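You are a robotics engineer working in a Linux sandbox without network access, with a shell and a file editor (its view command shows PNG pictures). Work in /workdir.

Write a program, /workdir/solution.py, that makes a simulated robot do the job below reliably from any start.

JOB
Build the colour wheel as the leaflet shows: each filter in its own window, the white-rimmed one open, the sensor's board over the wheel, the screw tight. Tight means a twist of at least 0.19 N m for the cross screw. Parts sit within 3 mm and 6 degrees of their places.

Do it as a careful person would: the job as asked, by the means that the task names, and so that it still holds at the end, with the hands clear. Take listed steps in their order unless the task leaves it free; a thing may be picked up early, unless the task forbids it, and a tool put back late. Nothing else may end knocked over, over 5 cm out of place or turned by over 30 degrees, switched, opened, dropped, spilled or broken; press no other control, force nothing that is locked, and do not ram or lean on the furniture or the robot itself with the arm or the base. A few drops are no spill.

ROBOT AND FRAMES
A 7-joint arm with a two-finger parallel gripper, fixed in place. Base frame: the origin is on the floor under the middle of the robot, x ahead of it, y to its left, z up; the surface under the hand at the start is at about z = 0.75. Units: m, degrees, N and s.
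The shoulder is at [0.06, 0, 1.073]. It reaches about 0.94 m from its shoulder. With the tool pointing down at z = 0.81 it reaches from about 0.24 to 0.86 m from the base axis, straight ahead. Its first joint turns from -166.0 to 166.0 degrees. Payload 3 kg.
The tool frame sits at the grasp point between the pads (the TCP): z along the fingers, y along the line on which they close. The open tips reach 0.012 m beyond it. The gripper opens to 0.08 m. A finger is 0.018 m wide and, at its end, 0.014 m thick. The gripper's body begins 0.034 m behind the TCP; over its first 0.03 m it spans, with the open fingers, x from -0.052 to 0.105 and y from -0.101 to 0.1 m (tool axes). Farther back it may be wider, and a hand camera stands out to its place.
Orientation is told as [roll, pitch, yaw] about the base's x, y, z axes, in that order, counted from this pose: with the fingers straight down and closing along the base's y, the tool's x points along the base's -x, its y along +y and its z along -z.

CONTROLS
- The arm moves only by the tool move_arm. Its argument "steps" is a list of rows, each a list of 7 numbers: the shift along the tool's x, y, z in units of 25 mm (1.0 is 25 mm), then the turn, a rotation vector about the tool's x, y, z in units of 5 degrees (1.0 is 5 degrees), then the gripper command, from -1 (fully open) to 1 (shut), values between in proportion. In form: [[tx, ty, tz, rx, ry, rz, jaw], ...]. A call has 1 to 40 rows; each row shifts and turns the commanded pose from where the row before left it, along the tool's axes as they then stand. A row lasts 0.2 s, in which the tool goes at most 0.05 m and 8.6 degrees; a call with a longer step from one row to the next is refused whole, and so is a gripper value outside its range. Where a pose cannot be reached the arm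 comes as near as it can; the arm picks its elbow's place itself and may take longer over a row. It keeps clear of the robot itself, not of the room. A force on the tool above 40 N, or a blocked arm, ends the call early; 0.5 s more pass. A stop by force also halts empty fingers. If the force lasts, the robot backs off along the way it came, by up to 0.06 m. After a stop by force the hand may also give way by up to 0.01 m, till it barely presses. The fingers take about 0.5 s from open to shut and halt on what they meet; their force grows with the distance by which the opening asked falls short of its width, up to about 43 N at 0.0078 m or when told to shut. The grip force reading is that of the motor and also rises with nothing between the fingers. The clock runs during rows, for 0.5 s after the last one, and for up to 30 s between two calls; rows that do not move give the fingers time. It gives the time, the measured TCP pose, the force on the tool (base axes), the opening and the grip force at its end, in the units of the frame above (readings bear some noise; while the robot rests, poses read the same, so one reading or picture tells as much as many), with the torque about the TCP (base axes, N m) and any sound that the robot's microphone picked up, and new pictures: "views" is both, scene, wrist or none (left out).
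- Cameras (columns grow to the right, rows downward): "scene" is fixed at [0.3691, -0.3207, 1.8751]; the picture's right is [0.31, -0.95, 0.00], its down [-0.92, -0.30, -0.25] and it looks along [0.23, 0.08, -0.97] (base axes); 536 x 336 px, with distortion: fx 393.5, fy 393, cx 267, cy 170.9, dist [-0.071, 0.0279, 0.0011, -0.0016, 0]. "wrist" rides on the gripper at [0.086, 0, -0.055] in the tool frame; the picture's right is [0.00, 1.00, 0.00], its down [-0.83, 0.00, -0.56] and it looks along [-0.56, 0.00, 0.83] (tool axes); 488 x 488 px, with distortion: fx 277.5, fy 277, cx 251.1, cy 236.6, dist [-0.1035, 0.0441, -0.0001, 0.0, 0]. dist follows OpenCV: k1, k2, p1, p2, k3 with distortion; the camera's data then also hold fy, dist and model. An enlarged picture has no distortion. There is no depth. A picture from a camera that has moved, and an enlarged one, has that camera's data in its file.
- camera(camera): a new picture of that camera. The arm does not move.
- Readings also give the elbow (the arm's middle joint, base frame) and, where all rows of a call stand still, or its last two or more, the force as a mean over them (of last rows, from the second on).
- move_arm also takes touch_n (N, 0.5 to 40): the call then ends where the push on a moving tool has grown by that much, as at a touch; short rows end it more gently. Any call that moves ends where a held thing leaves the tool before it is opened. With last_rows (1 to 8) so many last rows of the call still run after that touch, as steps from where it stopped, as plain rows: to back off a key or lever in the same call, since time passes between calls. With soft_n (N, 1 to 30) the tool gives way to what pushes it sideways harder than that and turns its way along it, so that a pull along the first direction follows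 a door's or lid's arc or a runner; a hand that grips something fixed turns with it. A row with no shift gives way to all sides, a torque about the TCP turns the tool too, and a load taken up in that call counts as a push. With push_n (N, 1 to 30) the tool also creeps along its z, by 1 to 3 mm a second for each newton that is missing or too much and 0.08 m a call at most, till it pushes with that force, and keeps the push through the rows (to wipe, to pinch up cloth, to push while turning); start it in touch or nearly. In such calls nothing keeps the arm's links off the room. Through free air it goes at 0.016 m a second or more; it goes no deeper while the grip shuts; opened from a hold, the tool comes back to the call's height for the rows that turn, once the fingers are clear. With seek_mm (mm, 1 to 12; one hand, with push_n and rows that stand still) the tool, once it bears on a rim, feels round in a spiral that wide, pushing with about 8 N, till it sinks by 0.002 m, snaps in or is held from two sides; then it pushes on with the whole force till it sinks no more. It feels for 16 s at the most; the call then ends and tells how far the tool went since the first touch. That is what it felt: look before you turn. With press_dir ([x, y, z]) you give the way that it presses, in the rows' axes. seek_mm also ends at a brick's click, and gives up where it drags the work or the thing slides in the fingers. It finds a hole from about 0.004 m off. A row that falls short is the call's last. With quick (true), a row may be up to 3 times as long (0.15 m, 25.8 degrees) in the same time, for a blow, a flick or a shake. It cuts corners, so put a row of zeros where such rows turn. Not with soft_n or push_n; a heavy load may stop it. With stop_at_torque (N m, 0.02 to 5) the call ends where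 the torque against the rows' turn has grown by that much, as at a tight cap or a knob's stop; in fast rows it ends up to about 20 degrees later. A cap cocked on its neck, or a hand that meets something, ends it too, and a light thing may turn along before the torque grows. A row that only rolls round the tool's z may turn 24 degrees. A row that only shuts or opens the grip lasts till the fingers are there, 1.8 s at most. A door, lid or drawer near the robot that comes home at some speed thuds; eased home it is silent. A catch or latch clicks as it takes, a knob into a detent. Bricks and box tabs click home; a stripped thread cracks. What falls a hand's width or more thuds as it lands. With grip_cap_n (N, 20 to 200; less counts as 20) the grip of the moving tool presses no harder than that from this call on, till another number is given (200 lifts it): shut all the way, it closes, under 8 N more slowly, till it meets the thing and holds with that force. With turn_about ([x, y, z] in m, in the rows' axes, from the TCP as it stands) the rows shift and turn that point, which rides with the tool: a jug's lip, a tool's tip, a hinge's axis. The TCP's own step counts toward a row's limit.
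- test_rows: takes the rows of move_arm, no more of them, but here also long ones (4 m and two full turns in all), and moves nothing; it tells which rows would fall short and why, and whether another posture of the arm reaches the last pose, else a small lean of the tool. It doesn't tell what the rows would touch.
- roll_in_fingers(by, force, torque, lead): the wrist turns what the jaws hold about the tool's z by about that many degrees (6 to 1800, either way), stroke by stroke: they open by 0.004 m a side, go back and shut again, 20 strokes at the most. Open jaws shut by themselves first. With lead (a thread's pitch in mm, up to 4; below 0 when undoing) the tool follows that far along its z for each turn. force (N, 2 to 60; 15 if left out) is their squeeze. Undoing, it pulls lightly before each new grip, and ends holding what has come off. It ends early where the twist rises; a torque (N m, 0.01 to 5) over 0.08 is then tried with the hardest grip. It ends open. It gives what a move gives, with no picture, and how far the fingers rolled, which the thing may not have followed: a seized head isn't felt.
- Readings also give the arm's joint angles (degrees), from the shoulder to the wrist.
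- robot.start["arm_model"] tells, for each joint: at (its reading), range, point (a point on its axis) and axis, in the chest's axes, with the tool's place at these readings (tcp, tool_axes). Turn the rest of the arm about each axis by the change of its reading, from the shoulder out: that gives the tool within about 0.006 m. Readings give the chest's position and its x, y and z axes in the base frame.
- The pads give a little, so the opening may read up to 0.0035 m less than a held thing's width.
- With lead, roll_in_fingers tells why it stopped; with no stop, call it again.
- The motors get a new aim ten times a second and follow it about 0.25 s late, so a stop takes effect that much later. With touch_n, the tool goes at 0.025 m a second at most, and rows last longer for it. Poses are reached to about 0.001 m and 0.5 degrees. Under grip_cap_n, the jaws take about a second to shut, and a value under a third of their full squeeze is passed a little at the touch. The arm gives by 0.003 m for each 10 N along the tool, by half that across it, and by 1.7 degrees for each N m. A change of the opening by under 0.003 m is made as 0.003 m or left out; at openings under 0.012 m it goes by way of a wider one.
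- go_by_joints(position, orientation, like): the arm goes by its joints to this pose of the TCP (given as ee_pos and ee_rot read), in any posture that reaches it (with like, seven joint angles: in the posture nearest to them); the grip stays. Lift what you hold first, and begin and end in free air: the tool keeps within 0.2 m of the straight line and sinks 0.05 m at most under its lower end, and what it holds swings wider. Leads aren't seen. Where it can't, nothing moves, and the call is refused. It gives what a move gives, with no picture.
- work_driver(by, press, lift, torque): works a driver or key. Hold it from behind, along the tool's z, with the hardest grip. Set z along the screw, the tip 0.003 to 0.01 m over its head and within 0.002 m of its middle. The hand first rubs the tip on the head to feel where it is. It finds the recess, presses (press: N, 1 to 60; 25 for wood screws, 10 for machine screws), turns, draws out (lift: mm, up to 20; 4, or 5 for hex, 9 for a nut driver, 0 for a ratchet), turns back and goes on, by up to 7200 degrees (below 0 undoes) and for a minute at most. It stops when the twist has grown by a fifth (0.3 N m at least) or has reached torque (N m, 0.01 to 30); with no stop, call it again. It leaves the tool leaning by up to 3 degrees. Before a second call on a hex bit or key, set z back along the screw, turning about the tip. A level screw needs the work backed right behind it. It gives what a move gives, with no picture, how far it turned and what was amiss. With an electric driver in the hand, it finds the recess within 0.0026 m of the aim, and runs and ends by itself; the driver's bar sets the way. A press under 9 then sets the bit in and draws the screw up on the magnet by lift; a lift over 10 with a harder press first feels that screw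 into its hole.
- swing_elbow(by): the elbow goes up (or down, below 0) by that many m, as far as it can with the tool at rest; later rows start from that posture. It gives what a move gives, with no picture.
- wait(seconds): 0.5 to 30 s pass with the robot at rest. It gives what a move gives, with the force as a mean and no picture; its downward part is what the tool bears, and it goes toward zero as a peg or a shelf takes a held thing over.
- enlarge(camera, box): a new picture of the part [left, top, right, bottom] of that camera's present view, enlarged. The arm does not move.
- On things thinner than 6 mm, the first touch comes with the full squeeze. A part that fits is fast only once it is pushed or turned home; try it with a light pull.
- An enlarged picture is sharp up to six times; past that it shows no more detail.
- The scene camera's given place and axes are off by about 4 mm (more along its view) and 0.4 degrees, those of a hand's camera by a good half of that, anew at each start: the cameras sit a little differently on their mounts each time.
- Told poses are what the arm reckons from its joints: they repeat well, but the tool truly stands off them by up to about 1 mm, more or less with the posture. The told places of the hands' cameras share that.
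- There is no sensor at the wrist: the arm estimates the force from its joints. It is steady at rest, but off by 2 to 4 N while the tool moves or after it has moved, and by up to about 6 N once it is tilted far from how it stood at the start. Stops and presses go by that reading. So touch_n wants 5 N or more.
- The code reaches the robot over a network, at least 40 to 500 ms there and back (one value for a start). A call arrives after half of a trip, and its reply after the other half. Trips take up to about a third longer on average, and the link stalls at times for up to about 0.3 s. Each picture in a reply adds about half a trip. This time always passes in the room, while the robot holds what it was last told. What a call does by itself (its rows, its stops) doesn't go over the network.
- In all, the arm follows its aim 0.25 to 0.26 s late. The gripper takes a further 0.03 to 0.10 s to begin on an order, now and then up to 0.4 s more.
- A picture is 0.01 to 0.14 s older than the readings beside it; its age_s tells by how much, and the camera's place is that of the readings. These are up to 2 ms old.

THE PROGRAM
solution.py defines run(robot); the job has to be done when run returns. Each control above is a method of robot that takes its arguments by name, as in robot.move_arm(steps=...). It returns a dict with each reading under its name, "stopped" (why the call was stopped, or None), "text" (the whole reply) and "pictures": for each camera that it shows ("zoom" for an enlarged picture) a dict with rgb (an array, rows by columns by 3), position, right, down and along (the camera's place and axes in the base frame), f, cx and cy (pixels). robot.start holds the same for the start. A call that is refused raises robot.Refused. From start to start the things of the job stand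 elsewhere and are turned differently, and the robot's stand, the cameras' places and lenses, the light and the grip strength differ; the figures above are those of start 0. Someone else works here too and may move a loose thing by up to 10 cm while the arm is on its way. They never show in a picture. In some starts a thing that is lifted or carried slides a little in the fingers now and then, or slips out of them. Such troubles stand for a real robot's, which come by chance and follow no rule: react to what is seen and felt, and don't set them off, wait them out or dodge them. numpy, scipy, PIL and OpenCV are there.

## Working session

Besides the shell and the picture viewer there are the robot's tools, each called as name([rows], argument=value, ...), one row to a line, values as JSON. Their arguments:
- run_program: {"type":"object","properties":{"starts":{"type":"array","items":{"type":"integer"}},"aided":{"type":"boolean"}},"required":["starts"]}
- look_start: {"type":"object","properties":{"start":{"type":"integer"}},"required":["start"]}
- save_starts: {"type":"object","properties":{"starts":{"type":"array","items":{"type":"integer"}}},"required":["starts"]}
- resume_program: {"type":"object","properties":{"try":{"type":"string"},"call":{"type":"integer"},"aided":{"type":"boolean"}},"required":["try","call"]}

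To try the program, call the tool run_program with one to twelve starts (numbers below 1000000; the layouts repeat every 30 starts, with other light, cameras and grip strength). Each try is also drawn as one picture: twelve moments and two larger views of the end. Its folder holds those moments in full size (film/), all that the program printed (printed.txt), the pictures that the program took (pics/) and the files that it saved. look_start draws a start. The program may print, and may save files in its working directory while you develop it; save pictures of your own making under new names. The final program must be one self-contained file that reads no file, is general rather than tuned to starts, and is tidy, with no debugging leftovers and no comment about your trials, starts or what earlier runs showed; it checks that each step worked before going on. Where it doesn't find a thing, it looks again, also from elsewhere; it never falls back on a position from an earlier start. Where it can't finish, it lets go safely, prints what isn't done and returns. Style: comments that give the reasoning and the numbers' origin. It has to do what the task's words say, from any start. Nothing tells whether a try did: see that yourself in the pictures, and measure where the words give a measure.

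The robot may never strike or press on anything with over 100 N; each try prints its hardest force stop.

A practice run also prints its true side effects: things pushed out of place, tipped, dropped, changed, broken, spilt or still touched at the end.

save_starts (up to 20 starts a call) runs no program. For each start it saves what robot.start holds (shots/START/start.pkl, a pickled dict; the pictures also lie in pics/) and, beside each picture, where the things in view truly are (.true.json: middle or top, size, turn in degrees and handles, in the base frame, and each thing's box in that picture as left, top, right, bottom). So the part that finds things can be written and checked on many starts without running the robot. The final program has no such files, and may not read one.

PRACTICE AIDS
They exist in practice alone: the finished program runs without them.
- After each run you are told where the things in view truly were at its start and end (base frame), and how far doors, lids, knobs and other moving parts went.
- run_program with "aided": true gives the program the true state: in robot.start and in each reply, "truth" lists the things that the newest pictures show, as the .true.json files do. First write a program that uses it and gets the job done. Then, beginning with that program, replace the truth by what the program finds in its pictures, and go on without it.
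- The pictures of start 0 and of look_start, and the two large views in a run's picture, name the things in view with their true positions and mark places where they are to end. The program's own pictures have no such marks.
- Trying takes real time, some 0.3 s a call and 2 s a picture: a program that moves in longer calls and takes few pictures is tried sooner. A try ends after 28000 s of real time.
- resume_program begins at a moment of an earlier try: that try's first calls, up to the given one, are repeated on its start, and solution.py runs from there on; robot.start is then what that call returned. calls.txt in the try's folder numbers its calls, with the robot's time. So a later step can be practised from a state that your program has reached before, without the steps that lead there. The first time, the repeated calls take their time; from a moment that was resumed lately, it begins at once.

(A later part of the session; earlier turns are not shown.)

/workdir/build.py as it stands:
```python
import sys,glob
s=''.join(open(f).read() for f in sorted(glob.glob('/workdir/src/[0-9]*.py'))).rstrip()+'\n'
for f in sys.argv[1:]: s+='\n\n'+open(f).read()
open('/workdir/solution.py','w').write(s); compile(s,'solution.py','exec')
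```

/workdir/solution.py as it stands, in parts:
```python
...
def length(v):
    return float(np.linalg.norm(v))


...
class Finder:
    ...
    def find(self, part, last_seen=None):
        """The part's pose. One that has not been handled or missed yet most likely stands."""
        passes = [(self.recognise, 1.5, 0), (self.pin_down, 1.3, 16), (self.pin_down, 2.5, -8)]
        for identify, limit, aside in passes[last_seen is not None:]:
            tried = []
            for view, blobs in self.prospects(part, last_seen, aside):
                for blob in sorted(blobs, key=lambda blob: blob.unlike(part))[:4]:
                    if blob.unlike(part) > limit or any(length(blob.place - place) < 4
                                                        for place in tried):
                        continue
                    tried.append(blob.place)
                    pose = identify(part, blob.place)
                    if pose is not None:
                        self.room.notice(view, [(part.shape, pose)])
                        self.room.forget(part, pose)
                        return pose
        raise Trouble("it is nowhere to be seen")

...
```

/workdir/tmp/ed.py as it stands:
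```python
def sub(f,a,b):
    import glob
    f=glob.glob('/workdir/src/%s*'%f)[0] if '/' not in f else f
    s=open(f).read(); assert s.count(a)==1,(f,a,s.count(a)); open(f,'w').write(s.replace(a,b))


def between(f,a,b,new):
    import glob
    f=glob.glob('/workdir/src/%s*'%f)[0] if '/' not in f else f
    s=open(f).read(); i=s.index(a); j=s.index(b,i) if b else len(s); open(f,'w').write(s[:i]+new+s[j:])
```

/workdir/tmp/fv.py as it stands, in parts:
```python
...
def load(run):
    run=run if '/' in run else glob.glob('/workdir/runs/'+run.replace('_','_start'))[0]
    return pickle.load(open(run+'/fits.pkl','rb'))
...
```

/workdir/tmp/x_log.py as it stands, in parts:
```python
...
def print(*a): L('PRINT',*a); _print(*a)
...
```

```bash
cd /workdir && cat src/90_job.py
```

```text
# ----------------------------------------------------------------------------
# The job.
# ----------------------------------------------------------------------------

PITCH = 1.0             # the screw is an M6
TORQUE = 0.3            # N m; half as much again as the job asks for
FLATS = 28.0            # the jaws read 27.3 across the handle's flats and 31 across its corners


class Job(Handler):
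    """Fits the parts and tightens the screw."""

    def __init__(self, robot):
        super().__init__(robot)
        self.driver_yaw = None      # of the handle's flats, once it has left its block
        self.tight = False

    def persist(self, name, step, *arguments):
        """Do a step; after a mishap, free the hand and do it afresh."""
        for attempt in range(6):
            try:
                if attempt:
                    self.free_hand()
                return step(*arguments)
            except (Trouble, self.robot.Refused) as trouble:
                print(f"{name}: {trouble}")
        raise Trouble(f"gave up on the {name}")

    def free_hand(self, keep=DRIVER):
        """Get the hand into free air with nothing in it, except what cannot stand on the table."""
        if self.part is not None:
            self.last_seen[self.part] = carry(self.hand.pose @ self.held, self.part.middle)
        self.rise(15 + (self.part.clear if self.part else 10))
        if not self.holds():
            self.part, self.held = None, np.eye(4)
        elif self.part is not keep:
            self.park()

    # The parts -------------------------------------------------------------

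    def fetch(self, part):
        """Get the part into a grip that serves at its seat, setting it down between if need be.

        Nothing is gripped if it has fallen onto its seat by itself.
        """
        room = self.room
        for _ in range(4):
            pose = self.finder.find(part, self.last_seen.get(part))
            if room.accept(part, pose):
                return
            plain = self.choose_grip(pose, room.plain_grips(part, pose, (0, 8, -8, 18, -18),
                                                            room.seat(part)))
            grip = plain or self.choose_grip(pose, room.any_grips(part, pose))
            if grip is None:
                break
            self.grasp(part, pose, grip)
            self.rise(12)
            self.measure_held()
            # The screw would topple on the table, and there is room to lean at its seat.
            if plain or part is SCREW and self.best_turn(room.seat(part)) is not None:
                return
            self.park()
        raise Trouble("the hand cannot get at it")

    def measure_seat(self):
        room, part = self.room, self.part
        mouth = carry(room.seat(part), UP * part.entry)
        if part in FILTERS.values():
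            pose = self.measure_below(WHEEL.shape, room.pose_of(WHEEL), mouth, [2, 2, 1, 1, 1, 3],
                                      WHEEL_PLAY)
            if pose is None:
                raise Trouble("the wheel is not where it was")
            room.fitted[WHEEL] = inv(room.seat(WHEEL)) @ pose
        else:
            pose = self.measure_below(STAND, room.stand, mouth, [2, 2, 1, 0.3, 0.3, 0.4])
            if pose is None:
                raise Trouble("the stand is not where it was")
            room.stand = pose

    def place(self):
        """Lower the held part onto its seat, and aim anew if it catches on the way."""
        room, part = self.room, self.part
        turned = self.best_turn(room.seat(part))
        if turned is None:
            raise Trouble("the arm cannot bring it to its place as it is held")

        def tool_at(height):
            return room.seat(part) @ shift(z=height) @ turned @ inv(self.held)

        self.go(tool_at(part.clear + 12))
        for ahead in (0, 0, -1.2, 1.2):     # the camera judges places worst along its own view
            self.measure_held()
            self.measure_seat()
            self.steer(tool_at(part.clear + 6), 2.0)
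            self.steer(tool_at(part.entry + 2.5) @ shift(x=ahead))
            short = self.lower(tool_at(-0.5))
            if short < min(part.entry - 2.2, 5):    # it is past where it could catch
                return
            self.rise(part.clear + 12 - short)
        raise Trouble(f"it catches {short:.0f} mm above its seat")

    def install(self, part):
        finder = self.finder
        if part in FILTERS.values() and part in self.last_seen:
            finder.review()     # its mishap may have turned the wheel
        self.fetch(part)
        if part in self.room.fitted:
            return
        self.place()
        pose = self.hand.pose @ self.held
        self.let_go(part, pose)
        seated = upright(*self.room.seat(part)[:3, 3], yaw_of(pose))
        if finder.inspect(part, seated, [finder.close_up(part, seated)]):
            return
        finder.review()     # a filter may have turned the wheel as it went in
        seated = upright(*self.room.seat(part)[:3, 3], yaw_of(pose))
        views = finder.look_round(carry(seated, part.middle), part.extent + 10)
        if not finder.inspect(part, seated, views):
            raise Trouble("it is not on its seat")

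    def fit_parts(self, parts):
        for part in parts:
            self.finder.record(self.room.stand)
            self.persist(part.name, self.install, part)

    def refit(self, parts):
        """Look the build over, and fit those of the parts again that have been disturbed."""
        for part in set(self.finder.review()) & set(parts):
            print(f"{part.name}: it is no longer on its seat")
            del self.room.fitted[part]
            self.persist(part.name, self.install, part)

    @property
    def wheel_yaw(self):
        return yaw_of(self.room.fitted[WHEEL])

    @property
    def straight(self):
        """At 3.4 degrees the windows would be 3 mm from where the leaflet has them."""
        return WHEEL in self.room.fitted and abs(self.wheel_yaw) < 2.9

    def straighten(self):
        """Turn the wheel to the middle of its play, so that the open window faces the front.

        It is left a degree ahead, as the screw drags it back by up to 3 when it comes tight.
        The shut fingers push from the gap over that window, which is 14 degrees wider on
        each side than they are.
        """
        hand, room = self.hand, self.room
        ahead, push, askew = 1.2, 14.0, 0.0
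        for tolerance in np.linspace(0.8, 1.4, 7):
            self.finder.review()
            before, askew = askew, self.wheel_yaw - ahead
            if abs(askew) < tolerance:
                return
            push = np.clip(push + askew * np.sign(before), 11, 18)
            # 56 mm from the shaft, they pass the retaining disc by 3 mm.
            inside = max((tool_pose([0, -56, 64 + TIP], yaw) for yaw in (0, 180)),
                         key=lambda tool: room.ease(shift(z=20) @ room.stand @ tool, 0))
            arc = [room.stand @ turn(z=ahead + angle) @ inside
                   for angle in np.linspace(askew, -push * np.sign(askew), 8)]
            hand.opening = 0
            self.go(shift(z=22) @ arc[0])
            self.steer(arc[0], 1.0)
            hand.move(arc, pace=2, rest=2, touch_n=12)
            hand.move([arc[4], shift(z=25) @ arc[4]], pace=6, rest=2)
        raise Trouble("it does not stay straight")

    # The screw -------------------------------------------------------------

    def measure_screw(self):
        """How far the screw has gone into its thread, judged by its height above the disc."""
        room = self.room
        views = self.finder.look_round(carry(room.seat(SCREW), HEAD / 2 * UP), 22)
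        disc, _ = fit(views, DISC.shape, room.seat(DISC), [1, 1, 1, 0, 0, 0], 1.5)
        depths = [room.seat(SCREW) @ shift(z=-depth) for depth in np.arange(-1, 7, 0.5)]
        guesses = search(views, SCREW.shape, depths, grid(2, 0.5), 0.5, 1)
        if not guesses or not self.finder.inspect(SCREW, guesses[0], views):
            room.fitted.pop(SCREW, None)
            raise Trouble("it is not in its hole")
        return disc[2, 3] - room.seat(DISC)[2, 3] - room.fitted[SCREW][2, 3]

    def start_screw(self):
        """Roll the screw in with the fingertips, so that it stands firm for the screwdriver.

        Three turns leave them 2 mm above the retaining disc, which they would drag round.
        """
        hand, room = self.hand, self.room
        if SCREW not in room.fitted:
            self.install(SCREW)
        pose = room.pose_of(SCREW)
        turns = 3 + min(0, room.fitted.pop(SCREW)[2, 3]) / PITCH
        if turns > 1:
            pose = upright(*pose[:3, 3], bearing(pose[:3, 3] - hand.shoulder))
            by_its_head = Grip(SCREW, hand.easy_twist, rise=HEAD - SCREW.tips)
            pose = self.reach_round(SCREW, pose, by_its_head)
            hand.read(self.robot.roll_in_fingers(by=float(360 * turns), lead=PITCH))
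            hand.restart_aim()
            self.let_go(SCREW, pose)
        if self.measure_screw() < 1.5 * PITCH:
            raise Trouble("it has not taken the thread")

    def find_driver(self):
        room, finder = self.room, self.finder
        last_seen = self.last_seen.get(DRIVER)
        in_holder = HOLDER in room.fixtures and last_seen is not None and length(
            (last_seen - room.fixtures[HOLDER][:3, 3])[:2]) < 30
        for socket in (HOLDER, BLOCK) if in_holder else (BLOCK, HOLDER):
            pose = finder.find_socket(socket, self.driver_yaw)
            if pose is not None:
                break
        room.fixtures.pop(DRIVER.shape, None)
        if pose is None:
            # The jaws can only close level on a fallen screwdriver; it rolls its flats to them.
            pose = finder.find(DRIVER, last_seen)
            pose = pose @ turn(z=bearing(pose[2, :2]))
        return pose

    def feel_for_flats(self):
        """Turn the jaws round the standing screwdriver till they close on two flats."""
        hand = self.hand
        for _ in range(6):
            if hand.gap < FLATS:
                return
            hand.set_jaw(DRIVER.width + PLAY)
            hand.move([hand.aim @ turn(z=10)], rest=1)
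            hand.set_jaw(0)

    def fetch_driver(self, leans, seat=None):
        """Get the screwdriver into a plain grip with one of the leans.

        If it stands too far out for that, or has fallen, it is first stood in the screw holder.
        """
        hand, room = self.hand, self.room
        for _ in range(3):
            if self.part is DRIVER:
                self.stow_driver(HOLDER)
            pose = self.find_driver()
            plain = self.choose_grip(pose, room.plain_grips(DRIVER, pose, leans, seat))
            grip = plain or self.choose_grip(pose, room.any_grips(DRIVER, pose))
            if grip is None:
                break
            room.fixtures[DRIVER.shape] = pose
            if not plain:
                self.finder.find_socket(HOLDER, 0)
            self.grasp(DRIVER, pose, grip)
            del room.fixtures[DRIVER.shape]
            if plain and seat is None:
                self.feel_for_flats()
            way_out = pose[:3, 2] if tilt_of(pose) < 15 else UP
            hand.move([shift(*(DRIVER.clear + 12) * way_out) @ hand.aim], pace=8, rest=2)
            self.measure_held()
            if plain:
                return
        raise Trouble("the hand cannot get at it")

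    def driver_seat(self, socket):
        if socket not in self.room.fixtures:
            raise Trouble(f"the {SOCKETS[socket][0]} has not been found")
        pose = self.room.fixtures[socket]
        return upright(*pose[:2, 3], TABLE + SOCKETS[socket][2], yaw_of(pose))

    def stow_driver(self, socket):
        """Stand the screwdriver in a hole. It is let go only when its tip is at the bottom."""
        hand, room = self.hand, self.room
        name, radius, bottom, mouth = SOCKETS[socket]
        depth = mouth - bottom
        # In the holder it leans by 4 degrees if its blades stand square or diagonal to that,
        # and by up to 9 otherwise, which is close to toppling.
        turned = self.best_turn(self.driver_seat(socket), 45 if socket is HOLDER else 10)
        if turned is None:
            raise Trouble(f"the arm cannot bring it to the {name} as it is held")

        def tool_at(height, aside=np.zeros(3)):
            seated = self.driver_seat(socket) @ turned @ inv(self.held)
            return shift(*(aside + height * UP)) @ seated

        self.go(tool_at(depth + 14))
        self.measure_held()
        if abs(lean_of(inv(self.held))) < 35:       # beyond this the hole is out of the picture
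            seen = self.measure_below(socket, room.fixtures[socket],
                                      carry(room.fixtures[socket], mouth * UP), [2, 2, 0, 0, 0, 1])
            room.fixtures[socket] = room.fixtures[socket] if seen is None else seen
        # If the tip misses, feel about. Each touch tells something of where the hole is. The
        # camera judges the tip's place to some 4 mm along the way it faces, and 2 mm across.
        spots = grid(8, 0.8)
        odds = np.exp(-((spots ** 2).sum(1) + 3 * (spots @ hand.pose[:3, 1]) ** 2) / (2 * 4 ** 2))
        apart = np.linalg.norm(spots[:, None] - spots, axis=2)
        tip_fits = apart < radius - 0.8
        all_fits = apart < radius - (SHANK if depth > BLADES else 0.8)
        for _ in range(16):
            best = (all_fits @ odds).argmax()
            self.steer(tool_at(depth + 6, spots[best]), 0.5)
            short = self.lower(tool_at(-7)) - 7
            if abs(short + 1) < 3.5 or not self.holds():
                break
            odds[all_fits[best] | (tip_fits[best] != (short < depth - 5))] *= 0.15
            self.rise(depth + 6 - short)
        else:
            raise Trouble(f"it does not go into the {name}")
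        pose = self.driver_seat(socket) @ turned
        if socket is HOLDER:
            # It would fall to one side in the shallow hole. Lean it gently to the near side.
            near = 3 * heading(bearing(pose[:3, 3] - hand.shoulder) - 90)
            leaning = shift(*pose[:3, 3]) @ turn(*near) @ shift(*-pose[:3, 3])
            hand.move([leaning @ hand.aim], pace=3, rest=2)
            pose = leaning @ pose
        self.let_go(DRIVER, pose)
        room.fixtures[DRIVER.shape], self.driver_yaw = pose, yaw_of(pose)

    def measure_tip(self):
        """A fit of the whole screwdriver may put its tip some mm off, towards the camera."""
        self.measure_held()
        view = self.finder.look(carry(self.hand.pose, self.held[:3, 3]), 25)
        tool = self.hand.tool_in(view)
        offsets = grid(6, 0.25, (tool[:3, :2] * [1, 0.12]).T)
        for pose in search([view], DRIVER_TIP, [tool @ self.held], offsets, 0.4, count=1):
            self.held = inv(tool) @ pose

    def aim_driver(self, twist):
        """Hold the tip 5 mm above the screw, which is found by the disc round it."""
        hand, room = self.hand, self.room
        head = carry(room.pose_of(SCREW), SCREW.height * UP)
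        tool = hand.posed(head, twist, np.zeros(3))

        def tool_at(height):
            return shift(*(head + height * UP - carry(tool, self.held[:3, 3]))) @ tool

        self.go(tool_at(18))
        self.measure_tip()
        disc = self.measure_below(DISC.shape, room.pose_of(DISC), head, [2, 2, 0.3, 0, 0, 0])
        if disc is not None:
            head[:2] = carry(disc, DISC.height * UP)[:2]
        self.steer(tool_at(5), 0.6)

    def tighten(self):
        """Turn the screw till, with the bit set in afresh, it stands the torque without turning."""
        hand, twist = self.hand, 0
        self.fetch_driver([0])
        for _ in range(10):
            self.aim_driver(twist)
            if length(self.held[:2, 3]) > 6 or hand.gap > FLATS + 2:
                self.fetch_driver([0])      # it has slid or rolled in the fingers
                continue
            gap = hand.gap
            reply = hand.read(self.robot.work_driver(by=3600, press=10, lift=4, torque=TORQUE))
            hand.restart_aim()
            self.rise(20)
            # The torque may roll the handle back; at 30 degrees its corners add 4 mm to the gap.
            self.held = self.held @ turn(z=max(0, hand.gap - gap) * 30 / 4)
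            stop = reply["stopped"]
            if stop and "twist" not in stop:    # the bit has missed; come at it turned otherwise
                twist = wrap(twist + 25, 75)
            elif stop and reply["turned"] < 20:
                return
        raise Trouble("the screw does not come tight")

    def return_driver(self):
        """Put it back into its block, by way of the holder if that takes a leaning grip."""
        if self.part is None or self.best_turn(self.driver_seat(BLOCK)) is None:
            self.fetch_driver(range(0, 65, 4), self.driver_seat(BLOCK))
        self.stow_driver(BLOCK)

    def screw_down(self):
        """Tighten the screw with the screwdriver, and put that away."""
        self.finder.record(self.room.stand, self.room.fixtures.get(BLOCK, self.room.stand))
        self.persist(DRIVER.name, self.tighten)
        try:
            self.persist(DRIVER.name, self.return_driver)
        except Trouble:
            print("The screwdriver is not back in its block.")
            self.free_hand(keep=None)

    def secure(self):
        """Get the wheel straight and the screw tight. Either may undo the other."""
        for _ in range(3):
            with contextlib.suppress(Trouble):      # what counts is how it stands in the end
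                self.persist(WHEEL.name, self.straighten)
            self.screw_down()
            self.tight = self.persist(SCREW.name, self.measure_screw) > SCREW_TRAVEL - 0.7
            self.finder.review()
            if self.tight and self.straight:
                return

    # The whole -------------------------------------------------------------

    def build(self):
        """The leaflet's steps, in their order."""
        self.hand.calibrate()
        self.finder.survey()
        self.finder.align_camera()
        self.fit_parts(PARTS[:PARTS.index(DISC)])
        self.refit(FILTERS.values())        # the disc will lock them in
        self.fit_parts([DISC, SCREW])
        self.persist(SCREW.name, self.start_screw)
        self.secure()
        self.fit_parts([FAN, SENSOR])
        self.refit([FAN, SENSOR])
        if not self.straight:               # a part may have fallen against the filters
            self.secure()

    def finish(self):
        """Put down what is held, take the hand clear and tell what is not done."""
        room, off_seat = self.room, []
        if room.stand is not None:
            try:
                self.free_hand(keep=None)
            except Trouble:     # as a last resort, let it down onto whatever is below
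                self.lower(shift(z=TABLE))
                self.let_go(self.part, self.hand.pose @ self.held)
            off_seat = self.finder.review()
            self.finder.look_over(room.stand[:3, 3])
        undone = [f"the {part.name} is not on its seat" for part in PARTS
                  if part not in room.fitted or part in off_seat]
        undone += ["the screw is not tight"] * (not self.tight)
        undone += ["the wheel is not turned straight"] * (not self.straight)
        print("Not done: " + "; ".join(undone) + "." if undone else "The colour wheel is built.")


def run(robot):
    job = Job(robot)
    try:
        job.build()
    except (Trouble, robot.Refused) as trouble:
        print(f"Stopped: {trouble}")
    job.finish()
```

```bash
cd /workdir && cat src/70_room.py; cat src/00_doc.py
```

```text
# ----------------------------------------------------------------------------
# Keeping clear: grips and ways for the hand among the things on the table.
# ----------------------------------------------------------------------------

PLAY = 10.0             # the jaws open this much wider than a part
# The hand can lean this far before its box or its camera touches: when it is close to the
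# table, and when it is at the top of the shaft.
LOW_LEANS, HIGH_LEANS = (-48, 28), (-58, 56)
DOUBT = 4.0             # the hand's body and the arm are less well known than the fingers
BODY_CLOUD = boxes_cloud(BODY_BOXES, 10)


@functools.lru_cache(maxsize=None)
def finger_cloud(gap):
    return boxes_cloud(finger_boxes(gap), 5)


class Grip:
    """A way to take a part: the jaws' opening and the tool's pose in the part's frame.

    Leaning the fingers outwards lengthens the reach, from 800 mm to 895 mm at 48 degrees.
    short, rise: the pads stop short of the part's axis, or higher up than usual.
    roll, aside: the jaws come down rolled, or wide open and to one side (-1 or 1). As
        they shut they draw the part straight, as they do when they meet flat faces askew;
        `shut` is the tool's pose then.
    lying: the pose of a part that has tipped over, to keep the fingers above the table.
    """

    def __init__(self, part, yaw, lean=0, short=0, rise=0, roll=0, aside=0, lying=None):
        def tool_at(yaw, roll):
            cos, sin, _ = heading(lean)
            height = part.tips + rise + TIP * cos + (PAD - 2) * abs(sin)    # rounded corners
            tool = tool_pose(UP * height - heading(yaw) * (PADS[2] * sin + short), yaw, lean)
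            tool = tool @ about_pads(x=roll)
            if lying is not None:
                lowest = carry(lying @ tool, finger_cloud(part.width + PLAY))[:, 2].min()
                tool = shift(*max(0, TABLE + 0.5 - lowest) * lying[2, :3]) @ tool
            across = carry(inv(tool), part.corners[part.corners[:, 2] > part.tips])[:, 1]
            return tool @ shift(y=(across.max() + across.min()) / 2), np.ptp(across)

        self.askew = wrap(yaw, part.faces) if part.faces else 0
        self.shut, self.width = tool_at(yaw - self.askew, 0)
        tool, width = tool_at(yaw, roll)
        self.opening = FULL_GAP if aside else width + PLAY
        self.tool = tool @ shift(y=aside * (self.opening - width - PLAY) / 2)
        self.cost = (abs(self.askew) / 5 + abs(short) / 2 + abs(rise) / 3 + abs(roll) / 3
                     + 4 * abs(aside))
        # How much of the part's height lies between the pads, in mm.
        flat = part.width / 3 if part.faces == 90 else 0
        flank = (np.outer(np.arange(part.tips, part.height - 1, 0.25), UP)
                 - heading(yaw - self.askew) * np.clip(short, -flat, flat))
        self.overlap = (np.abs(carry(inv(self.shut), flank) - PADS).max(1) < PAD - 0.5).sum() / 4


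def hover(part, pose, tool, room=8.0):
    """The tool's pose lifted till the fingertips are clear above the part."""
    tips = carry(tool, finger_cloud(part.width))[:, 2].min()
    return shift(z=carry(pose, part.corners)[:, 2].max() + room - tips) @ tool


class Room:
    """What is known to stand on the table."""

    def __init__(self, hand):
        self.hand = hand
        self.table = None
        self.stand = None
        self.fixtures = {}      # shape: pose
        self.fitted = {}        # part: its pose in the frame of its seat
        self.blobs = []         # whatever lies about loose
        self.snags = []         # tool poses on the way to which the hand met something unknown

    def known(self):
        return [*self.fixtures.items(), (STAND, self.stand), (FOOT, self.stand),
                *((part.shape, self.pose_of(part)) for part in self.fitted)]

    def seat(self, part):
        """Where the part belongs. The wheel has play on its shaft, and its windows with it."""
        if part in FILTERS.values():
            return self.pose_of(WHEEL) @ inv(WHEEL.seat) @ part.seat
        return self.stand @ part.seat

    def pose_of(self, part):
        return self.seat(part) @ self.fitted[part]

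    def accept(self, part, pose):
        """Count the part as fitted if it is seated well within the job's 3 mm and 6 degrees."""
        off = inv(self.seat(part)) @ pose
        x, y, z = carry(off, part.middle) - part.middle
        if part is SCREW:       # it sinks as it is turned
            z -= np.clip(z, -SCREW_TRAVEL, 0)
        twist = abs(wrap(yaw_of(off), part.period)) if part.period else 0
        twist -= WHEEL_PLAY * (part is WHEEL)
        if length([x, y, 0.8 * z]) > 2.4 or max(tilt_of(off), twist) > 5:   # z is seen worst
            return False
        self.fitted[part] = off
        return True

    def notice(self, view, recognised=()):
        """Replace the loose things that a view should show by those that it does."""
        def in_sight(blob):
            ball = blob.place + ring(blob.size / 2 + 10, 0)
            return view.shows(ball).all() and sample(
                view.open.astype(np.uint8), view.project(ball)[None]).all()

        fresh = [blob for blob in find_blobs(view, self.table, self.known() + list(recognised))
                 if length((blob.place - self.hand.shoulder)[:2]) < 930]
        self.blobs = [blob for blob in self.blobs if not in_sight(blob)] + fresh
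        return fresh

    def forget(self, part, pose):
        """Drop the blobs that were this part, which is about to be gripped."""
        to_part = inv(pose) @ shift(z=HALF_HEIGHT)
        self.blobs = [blob for blob in self.blobs
                      if part.shape.distance(carry(to_part, [blob.place])) > 12]

    def distance(self, points, horizon=30.0):
        """The least distance of the points from the things, if it is under the horizon."""
        low, high = points.min(0) - horizon, points.max(0) + horizon
        least = horizon
        for shape, pose in self.known() + [(blob.shape, shift(*blob.place)) for blob in self.blobs]:
            corners = carry(pose, shape.bounds)
            if (corners.max(0) > low).all() and (corners.min(0) < high).all():
                least = min(least, shape.distance(carry(inv(pose), points)).min())
        return least

    def clearance(self, tool, opening, load=None, doubt=DOUBT):
        """How much room the hand has at a pose. `load`: points of a held part."""
        fingers = finger_cloud(round(opening))
        body = carry(tool, BODY_CLOUD)
        return min(self.distance(carry(tool, fingers if load is None else np.r_[fingers, load])),
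                   self.distance(body) - doubt, body[:, 2].min() - TABLE - DOUBT,
                   self.distance(self.hand.arm(tool), 100) - ARM_RADIUS - doubt)

    def ease(self, tool, opening, doubt=DOUBT):
        """How good a pose is for work: roomy, and well inside the arm's and last joint's range.

        Below zero it is of no use. The first 2 mm of room matter most, and 7 mm are enough.
        """
        twist = abs(self.hand.twist(tool))
        leeway = min(self.hand.spare_reach(tool) - 3, (TWIST_LIMIT - twist) / 2)
        if leeway > -30:
            leeway = min(leeway, self.clearance(tool, opening, doubt=doubt) - 0.5)
        return (min(leeway, 7) + 4 * min(leeway, 2)) * (1 - twist / 400)

    def reach_above(self, part, tool):
        """The reach to spare once the tool has lifted the part clear."""
        return self.hand.spare_reach(shift(z=part.clear + 15) @ tool)

    def hidden(self, point, eye):
        return any(shape.hides(carry(inv(pose), [point]), carry(inv(pose), eye))[0]
                   for shape, pose in self.known())

    def rate(self, part, pose, grip, doubt=DOUBT):
        """A grip's ease, and what it costs in risks and in further handling."""
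        tool = pose @ grip.tool
        fingers = carry(tool, finger_cloud(round(grip.opening)))
        graze = min(fingers[:, 2].min() - TABLE,
                    part.shape.distance(carry(inv(pose), fingers)).min())
        ease = min(self.ease(tool, grip.opening, doubt), 30 * graze, 10 * (grip.overlap - 2.5),
                   5 * self.reach_above(part, tool))
        cost = grip.cost + length(swing_of(tool)) / 6
        if ease > 0:        # the fingers also need room to come straight down, and to shut
            swept = [fingers + height * UP for height in (10, 20, 30)]
            swept += [carry(tool, finger_cloud(gap))
                      for gap in range(part.width, round(grip.opening), 12)]
            ease = min(ease, 10 * self.distance(np.vstack(swept)))
            eye = (hover(part, pose, tool) @ self.hand.mount)[:3, 3]
            cost += 4 * self.hidden(carry(pose, part.middle), eye)
            cost += 12 * any(length(as_six(inv(snag) @ tool)) < 25 for snag in self.snags)
        if tilt_of(pose) > 30:      # it should be possible to set it down upright
            lean = lean_of(grip.shut)
            cost += abs(lean - np.clip(lean, *(HIGH_LEANS if part is SCREW else LOW_LEANS)))
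        return ease, cost

    def plain_grips(self, part, pose, leans, seat=None):
        """Firm and straight grips, the best first; given a seat, those that serve there too."""
        @functools.lru_cache(maxsize=None)
        def ease_at_seat(yaw, lean):
            grip = Grip(part, yaw, lean)
            tools = [seat @ turned @ grip.tool for turned in part.turns()]
            return max(min(4 * self.ease(tool, grip.opening), self.reach_above(part, tool) - 8)
                       for tool in tools)

        options = []
        for lean, yaw in itertools.product(leans, range(0, 360, part.faces or 10)):
            grip = Grip(part, yaw, lean)
            ease, cost = self.rate(part, pose, grip)
            if ease > 0 and seat is not None:
                ease = min(ease, ease_at_seat(yaw % (part.period or 10), lean))
            if ease > 0:
                options.append((ease - cost, grip))
        return [grip for _, grip in sorted(options, key=lambda option: -option[0])]

    def any_grips(self, part, pose, doubt=DOUBT):
        """Grips for a part that is far out, hemmed in or tipped over, the best first.

        The best plain grips, even if of no use, are improved by small random changes.
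        """
        steps = np.array([5, 4, 2, 2, 6, 1])
        # Only a squat thing that stands on the table can be drawn along by the jaws.
        sideways = part not in (SCREW, DRIVER) and tilt_of(pose) < 15 and pose[2, 3] < TABLE + 5
        limits = [720, 180, 14, 10, 12 * sideways, sideways]

        @functools.lru_cache(maxsize=None)
        def rated(*numbers):
            grip = Grip(part, *numbers, lying=pose if tilt_of(pose) > 30 else None)
            if ((np.abs(numbers) > limits).any() or abs(grip.askew) > part.faces / 3.3
                    or length(swing_of(pose @ grip.tool)) > 66):
                return -np.inf, -np.inf, grip
            ease, cost = self.rate(part, pose, grip, doubt)
            return ease - cost / (1 if ease > 0 else 5) + 1000 * (ease > 0), ease, grip

        starts = itertools.product(range(0, 360, part.faces or 15), range(-170, 180, 10), [0], [0],
                                   [0], [0])
        dice, options = np.random.default_rng(len(self.snags)), []
        for best in sorted(starts, key=lambda numbers: -rated(*numbers)[0])[:10]:
            for _ in range(250):
                probe = tuple(best + steps * dice.integers(-2, 3, 6) * (dice.random(6) < 0.4))
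                if rated(*probe)[0] > rated(*best)[0]:
                    best = probe
            options.append(rated(*best))
        options.sort(key=lambda option: -option[0])
        grips = [grip for _, ease, grip in options if ease > 0]
        # As a last resort, count on the hand's rounded corners and on its stopping at a touch.
        return grips if grips or doubt < 0 else self.any_grips(part, pose, -3.0)

    def free_spots(self, near, radius):
        """Spots on the table, in easy reach, with that much room round them; the nearest first."""
        spots = [np.r_[(self.hand.shoulder + out * heading(angle))[:2], TABLE]
                 for out in range(480, 741, 40) for angle in range(-140, 141, 4)]
        return sorted((spot for spot in spots
                       if cv2.pointPolygonTest(self.table, tuple(spot[:2]), True) > radius + 60
                       and self.distance(spot[None], radius) >= radius),
                      key=lambda spot: length(spot - near))

    def raised(self, tool, margin, load=None):
        """The pose, lifted till the hand and its load have that margin.

        They also keep above the height of the parts, in case one has been moved unseen.
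        """
        tips = finger_cloud(round(self.hand.gap))
        lowest = carry(tool, tips if load is None else np.r_[tips, load])[:, 2].min()
        for rise in np.arange(max(0, TABLE + 32 - lowest), 400, 8):
            if self.clearance(shift(z=rise) @ tool, self.hand.gap, load) >= margin:
                break
        return shift(z=rise) @ tool

    def way(self, goal, load, margin):
        """Poses that lead straight up, across above all in between, and down to the goal."""
        poses = self.hand.between(self.hand.aim, goal, 20)
        heights = [self.raised(pose, margin, load)[2, 3] for pose in poses]
        # No dips on the way, and each height is gained a step before it is needed.
        heights = ndimage.maximum_filter1d(heights, 3, mode="nearest")
        heights = np.minimum(np.maximum.accumulate(heights),
                             np.maximum.accumulate(heights[::-1])[::-1])
        return [shift(z=z - pose[2, 3]) @ pose for pose, z in zip(poses, heights)] + [goal]

    def travel(self, goal, load=None, margin=14.0):
        """Take the hand that way, at half speed with a load. Tells whether it got there."""
        self.hand.bend_elbow()
        return self.hand.move(self.way(goal, load, margin), 45 if load is None else 25, rest=2)


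"""Builds the colour wheel as its leaflet shows.

The steps: the spacer and the wheel go onto the motor's shaft, the eight filters into their
windows, and the retaining disc and the screw on top. The screw is started with the fingers and
tightened with the screwdriver. Last, the fan and the sensor go onto their pins.

Everything is found with the hand camera, by fitting the edges of known shapes to its pictures.
The fits leave only some tenths of a millimetre, less than the robot knows its own place. So a
held part and its seat are measured from the same pose, just before they are joined.

Each step is checked. If a part has been moved, has slid or has fallen, it is looked for anew,
set upright if need be, and the step is done again.
"""
```

```bash
cd /workdir && cat tmp/t_lay.py | head -40; python3 -c "
import pickle
d=pickle.load(open('tmp/lay.pkl','rb'))
print(type(d), len(d))
k=list(d)[0]
print(k, str(d[k] if isinstance(d,dict) else k)[:900])
"
```

```text
from dev import *
out={}; ims=[]
for s in range(30):
    st=pickle.load(open(f'/workdir/shots/{s}/start.pkl','rb')); p=dict(st['pictures']['scene'])
    K=np.array([[p['f'],0,p['cx']],[0,p.get('fy',p['f']),p['cy']],[0,0,1]])
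    p['rgb']=cv2.undistort(np.asarray(p['rgb'],np.uint8),K,np.array(p['dist']))
    v=View(p,np.eye(4)); ch=Chart([v]); ch.xy=np.stack(np.meshgrid(np.arange(-300,1400,4.),np.arange(-1300,1300,4.)),-1)
    T={}
    for f in glob.glob(f'/workdir/shots/{s}/pics/*.true.json'):
        d=json.load(open(f)); d=d if isinstance(d,list) else d.get('things',d)
        for t in d:
            if 'centre' in t: T[t['name']]=upright(*(1000*np.array(t['centre'][:2])),TABLE,t.get('yaw',0))
    fits=[fit([v],STAND,pose@turn(z=h)@shift(-25),[20,20,1,0,0,8],reach=8,pivot=(25,0,45)) for pose in ch.patches(is_pale,45,(210,156),lambda xy:np.abs(np.hypot(xy[...,0]-60,xy[...,1])-620)<130) for h in (0,180)]
    fits=[f for f in fits if f[0][:2,1]@unit(f[0][:2,3])>0.3]
    stand,sh=max(fits,key=lambda i:i[1])
    fx={'LEAFLET':ch.leaflet(stand),'BLOCK':ch.solid(BLOCK_WITH_DRIVER,is_wood),'BIN':ch.solid(BIN,FILTER_TESTS['blue']),'HOLDER':next(iter(ch.patches(is_wood,10,(52,40),lambda xy:np.abs(np.hypot(xy[...,0]-60,xy[...,1])-720)<110,count=1)),None)}
    out[s]=(stand,fx,T)
    im=draw(v,[(STAND,stand)]+[(eval(k),q) for k,q in fx.items() if q is not None],0.6); cv2.putText(im,str(s),(3,14),0,.5,(255,255,0),1); ims.append(im)
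    print(s,[q.name for q in PARTS if q.name not in T],end=' ')
pickle.dump(out,open('lay.pkl','wb')); sheet(ims,5)
<class 'dict'> 30
0 (array([[-2.38550418e-03,  9.99997155e-01,  0.00000000e+00,
         6.23291256e+02],
       [-9.99997155e-01, -2.38550418e-03,  0.00000000e+00,
        -2.07886382e+02],
       [ 0.00000000e+00,  0.00000000e+00,  1.00000000e+00,
         7.50418665e+02],
       [ 0.00000000e+00,  0.00000000e+00,  0.00000000e+00,
         1.00000000e+00]]), {'LEAFLET': array([[-1.41126726e-02,  5.09035468e-01, -8.60629842e-01,
         8.43597026e+02],
       [-9.99884174e-01, -2.27926708e-03,  1.50480608e-02,
        -1.67164670e+02],
       [ 5.69839143e-03,  8.60742527e-01,  5.09008675e-01,
         7.43379651e+02],
       [ 0.00000000e+00,  0.00000000e+00,  0.00000000e+00,
         1.00000000e+00]]), 'BLOCK': array([[ 3.88835929e-01, -9.21307018e-01,  0.00000000e+00,
         8.07500000e+02],
       [ 9.21307018e-01,  3.88835929e-01,  0.00000000e+00,
        -5.49000000e+02],
       [ 0.00000000e+00,
```

```bash
cd /workdir && cat tmp/sh.sh; grep -n "sensor" runs/044_72/printed.txt | head -20 | cut -c1-220
```

```text
#!/bin/bash
# sh.sh run from-pattern nlines [exclude] [width] [occurrence]
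awk -v pat="$2" -v occ=${6:-1} '$0~pat{n++} n>=occ' /workdir/runs/${1/_/_start}/log.txt | sed -E 's/ +/ /g; s/stopped in row ([0-9]+): the force.*got/STOP\1/; s/; the commanded pose is now the measured one//; s/(accept [a-z ]*)\[[^]]*\]/\1/; s/(choose_grip|lower|steer|best_turn) \[[^]]*\]/\1/' | grep -vE "${4:-xxxx}" | head -$3 | cut -c1-${5:-190}grep: runs/044_72/printed.txt: No such file or directory
```

```bash
cd /workdir && python3 -c "
import pickle, numpy as np
d=pickle.load(open('tmp/lay.pkl','rb'))
r=[]
for s,(st,fx,T) in d.items():
    for n,p in T.items():
        r.append((round(float(np.hypot(p[0,3]-60,p[1,3]))),s,n))
r=[x for x in r if x[2] not in ('leaflet',)]
print(sorted(r)[::-1][:25])
"; grep -n "sensor" runs/044_start72/log.txt | head -24 | cut -c1-200; cat runs/044_start72/printed.txt | head
```

```text
[(889, 26, 'cross screw'), (889, 9, 'home sensor'), (887, 12, 'cooling fan'), (878, 22, 'purple filter'), (866, 5, 'red filter'), (862, 3, 'retaining disc'), (861, 21, 'cooling fan'), (861, 5, 'blue filter'), (855, 26, 'yellow filter'), (854, 3, 'home sensor'), (852, 14, 'green filter'), (849, 14, 'blue filter'), (849, 0, 'pink filter'), (844, 11, 'cooling fan'), (839, 4, 'home sensor'), (833, 25, 'yellow filter'), (831, 19, 'retaining disc'), (829, 0, 'blue filter'), (827, 0, 'green filter'), (826, 8, 'orange filter'), (823, 17, 'cross screwdriver'), (818, 16, 'blue filter'), (818, 4, 'wheel disc'), (817, 13, 'pink filter'), (815, 13, 'yellow filter')]
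932:1323.9 c615 >>> install home sensor
935:1328.0 c618 recognise home sensor (978.9 -1.4 750.0) -> [996.03 -10.47 750.00 -0.00 -0.00 -176.28]
936:1328.0 c618 find home sensor None -> [996.03 -10.47 750.00 -0.00 -0.00 -176.28]
937:1328.0 c618 accept home sensor [996.03 -10.47 750.00 -0.00 -0.00 -176.28] -> False off [-222.38 378.88 -49.19 -1.07 -0.18 -86.48]
940:1328.0 c618 PRINT home sensor: the hand cannot get at it
943:1337.7 c619 >>> install home sensor
946:1340.6 c622 recognise home sensor (617.6 10.8 750.0) -> [612.17 10.13 750.00 -0.00 -0.00 -168.75]
947:1340.6 c622 find home sensor None -> [612.17 10.13 750.00 -0.00 -0.00 -168.75]
948:1340.6 c622 accept home sensor [612.17 10.13 750.00 -0.00 -0.00 -168.75] -> False off [-244.29 -4.86 -43.51 -1.06 -0.11 -78.94]
1003:1408.7 c649 pin_down home sensor (621.4 42.3 750.0) -> [614.18 37.99 751.67 0.61 0.33 -176.59]
1004:1408.7 c649 find home sensor (614.1 38.5 764.0) -> [614.18 37.99 751.67 0.61 0.33 -176.59]
1005:1408.7 c649 accept home sensor [614.18 37.99 751.67 0.61 0.33 -176.59] -> False off [-272.13 -2.72 -41.60 -0.92 0.29 -86.79]
1040:1475.4 c673 accept home sensor [616.75 -233.68 795.87 0.34 0.07 -89.68] -> True off [-0.39 -0.51 -0.16 -0.04 0.39 0.40]
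1068:1487.2 c679 accept home sensor [617.60 -233.57 796.06 0.31 -0.53 -89.24] -> True off [0.20 -0.04 -0.50 0.11 0.10 0.80]
1099:1509.7 c686 accept home sensor [617.38 -233.65 795.87 0.36 -0.71 -89.47] -> True off [0.20 0.07 -0.52 0.20 -0.01 0.59]
home sensor: the hand cannot get at it
The colour wheel is built.
```

```bash
cd /workdir && cp -r src tmp/src_044 && cd tmp && python3 - <<'E'
from ed import *
sub('80',"""                    pose = identify(part, blob.place)
                    if pose is not None:
""","""                    pose = identify(part, blob.place)
                    if pose is not None and self.room.in_range(pose[:3, 3]):
""")
sub('70',"""    def notice(self, view, recognised=()):
""","""    def in_range(self, point, doubt=0):
        \"\"\"The leaning fingers reach 895 mm, and may take a part some 20 mm short of its middle.\"\"\"
        return length((point - self.hand.shoulder)[:2]) < 915 + doubt

    def notice(self, view, recognised=()):
""")
sub('70',"""                 if length((blob.place - self.hand.shoulder)[:2]) < 930]""","""                 if self.in_range(blob.place, doubt=15)]""")
E
cd /workdir && python3 build.py && python3 tmp/lint.py; wc -l solution.py; tail -5 solution.py; grep -n "open(\|pickle\|savez\|imwrite" solution.py | head; awk 'length>100' solution.py | head; md5sum solution.py
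```

```text
unused {'run': [2369]}
is_dark 386 {'hue'}
undefined set()
[]
blank runs [] 2376
2375 solution.py
    try:
        job.build()
    except (Trouble, robot.Refused) as trouble:
        print(f"Stopped: {trouble}")
    job.finish()
fb39720ce6252e082ab61e45e9e6e93e  solution.py
```

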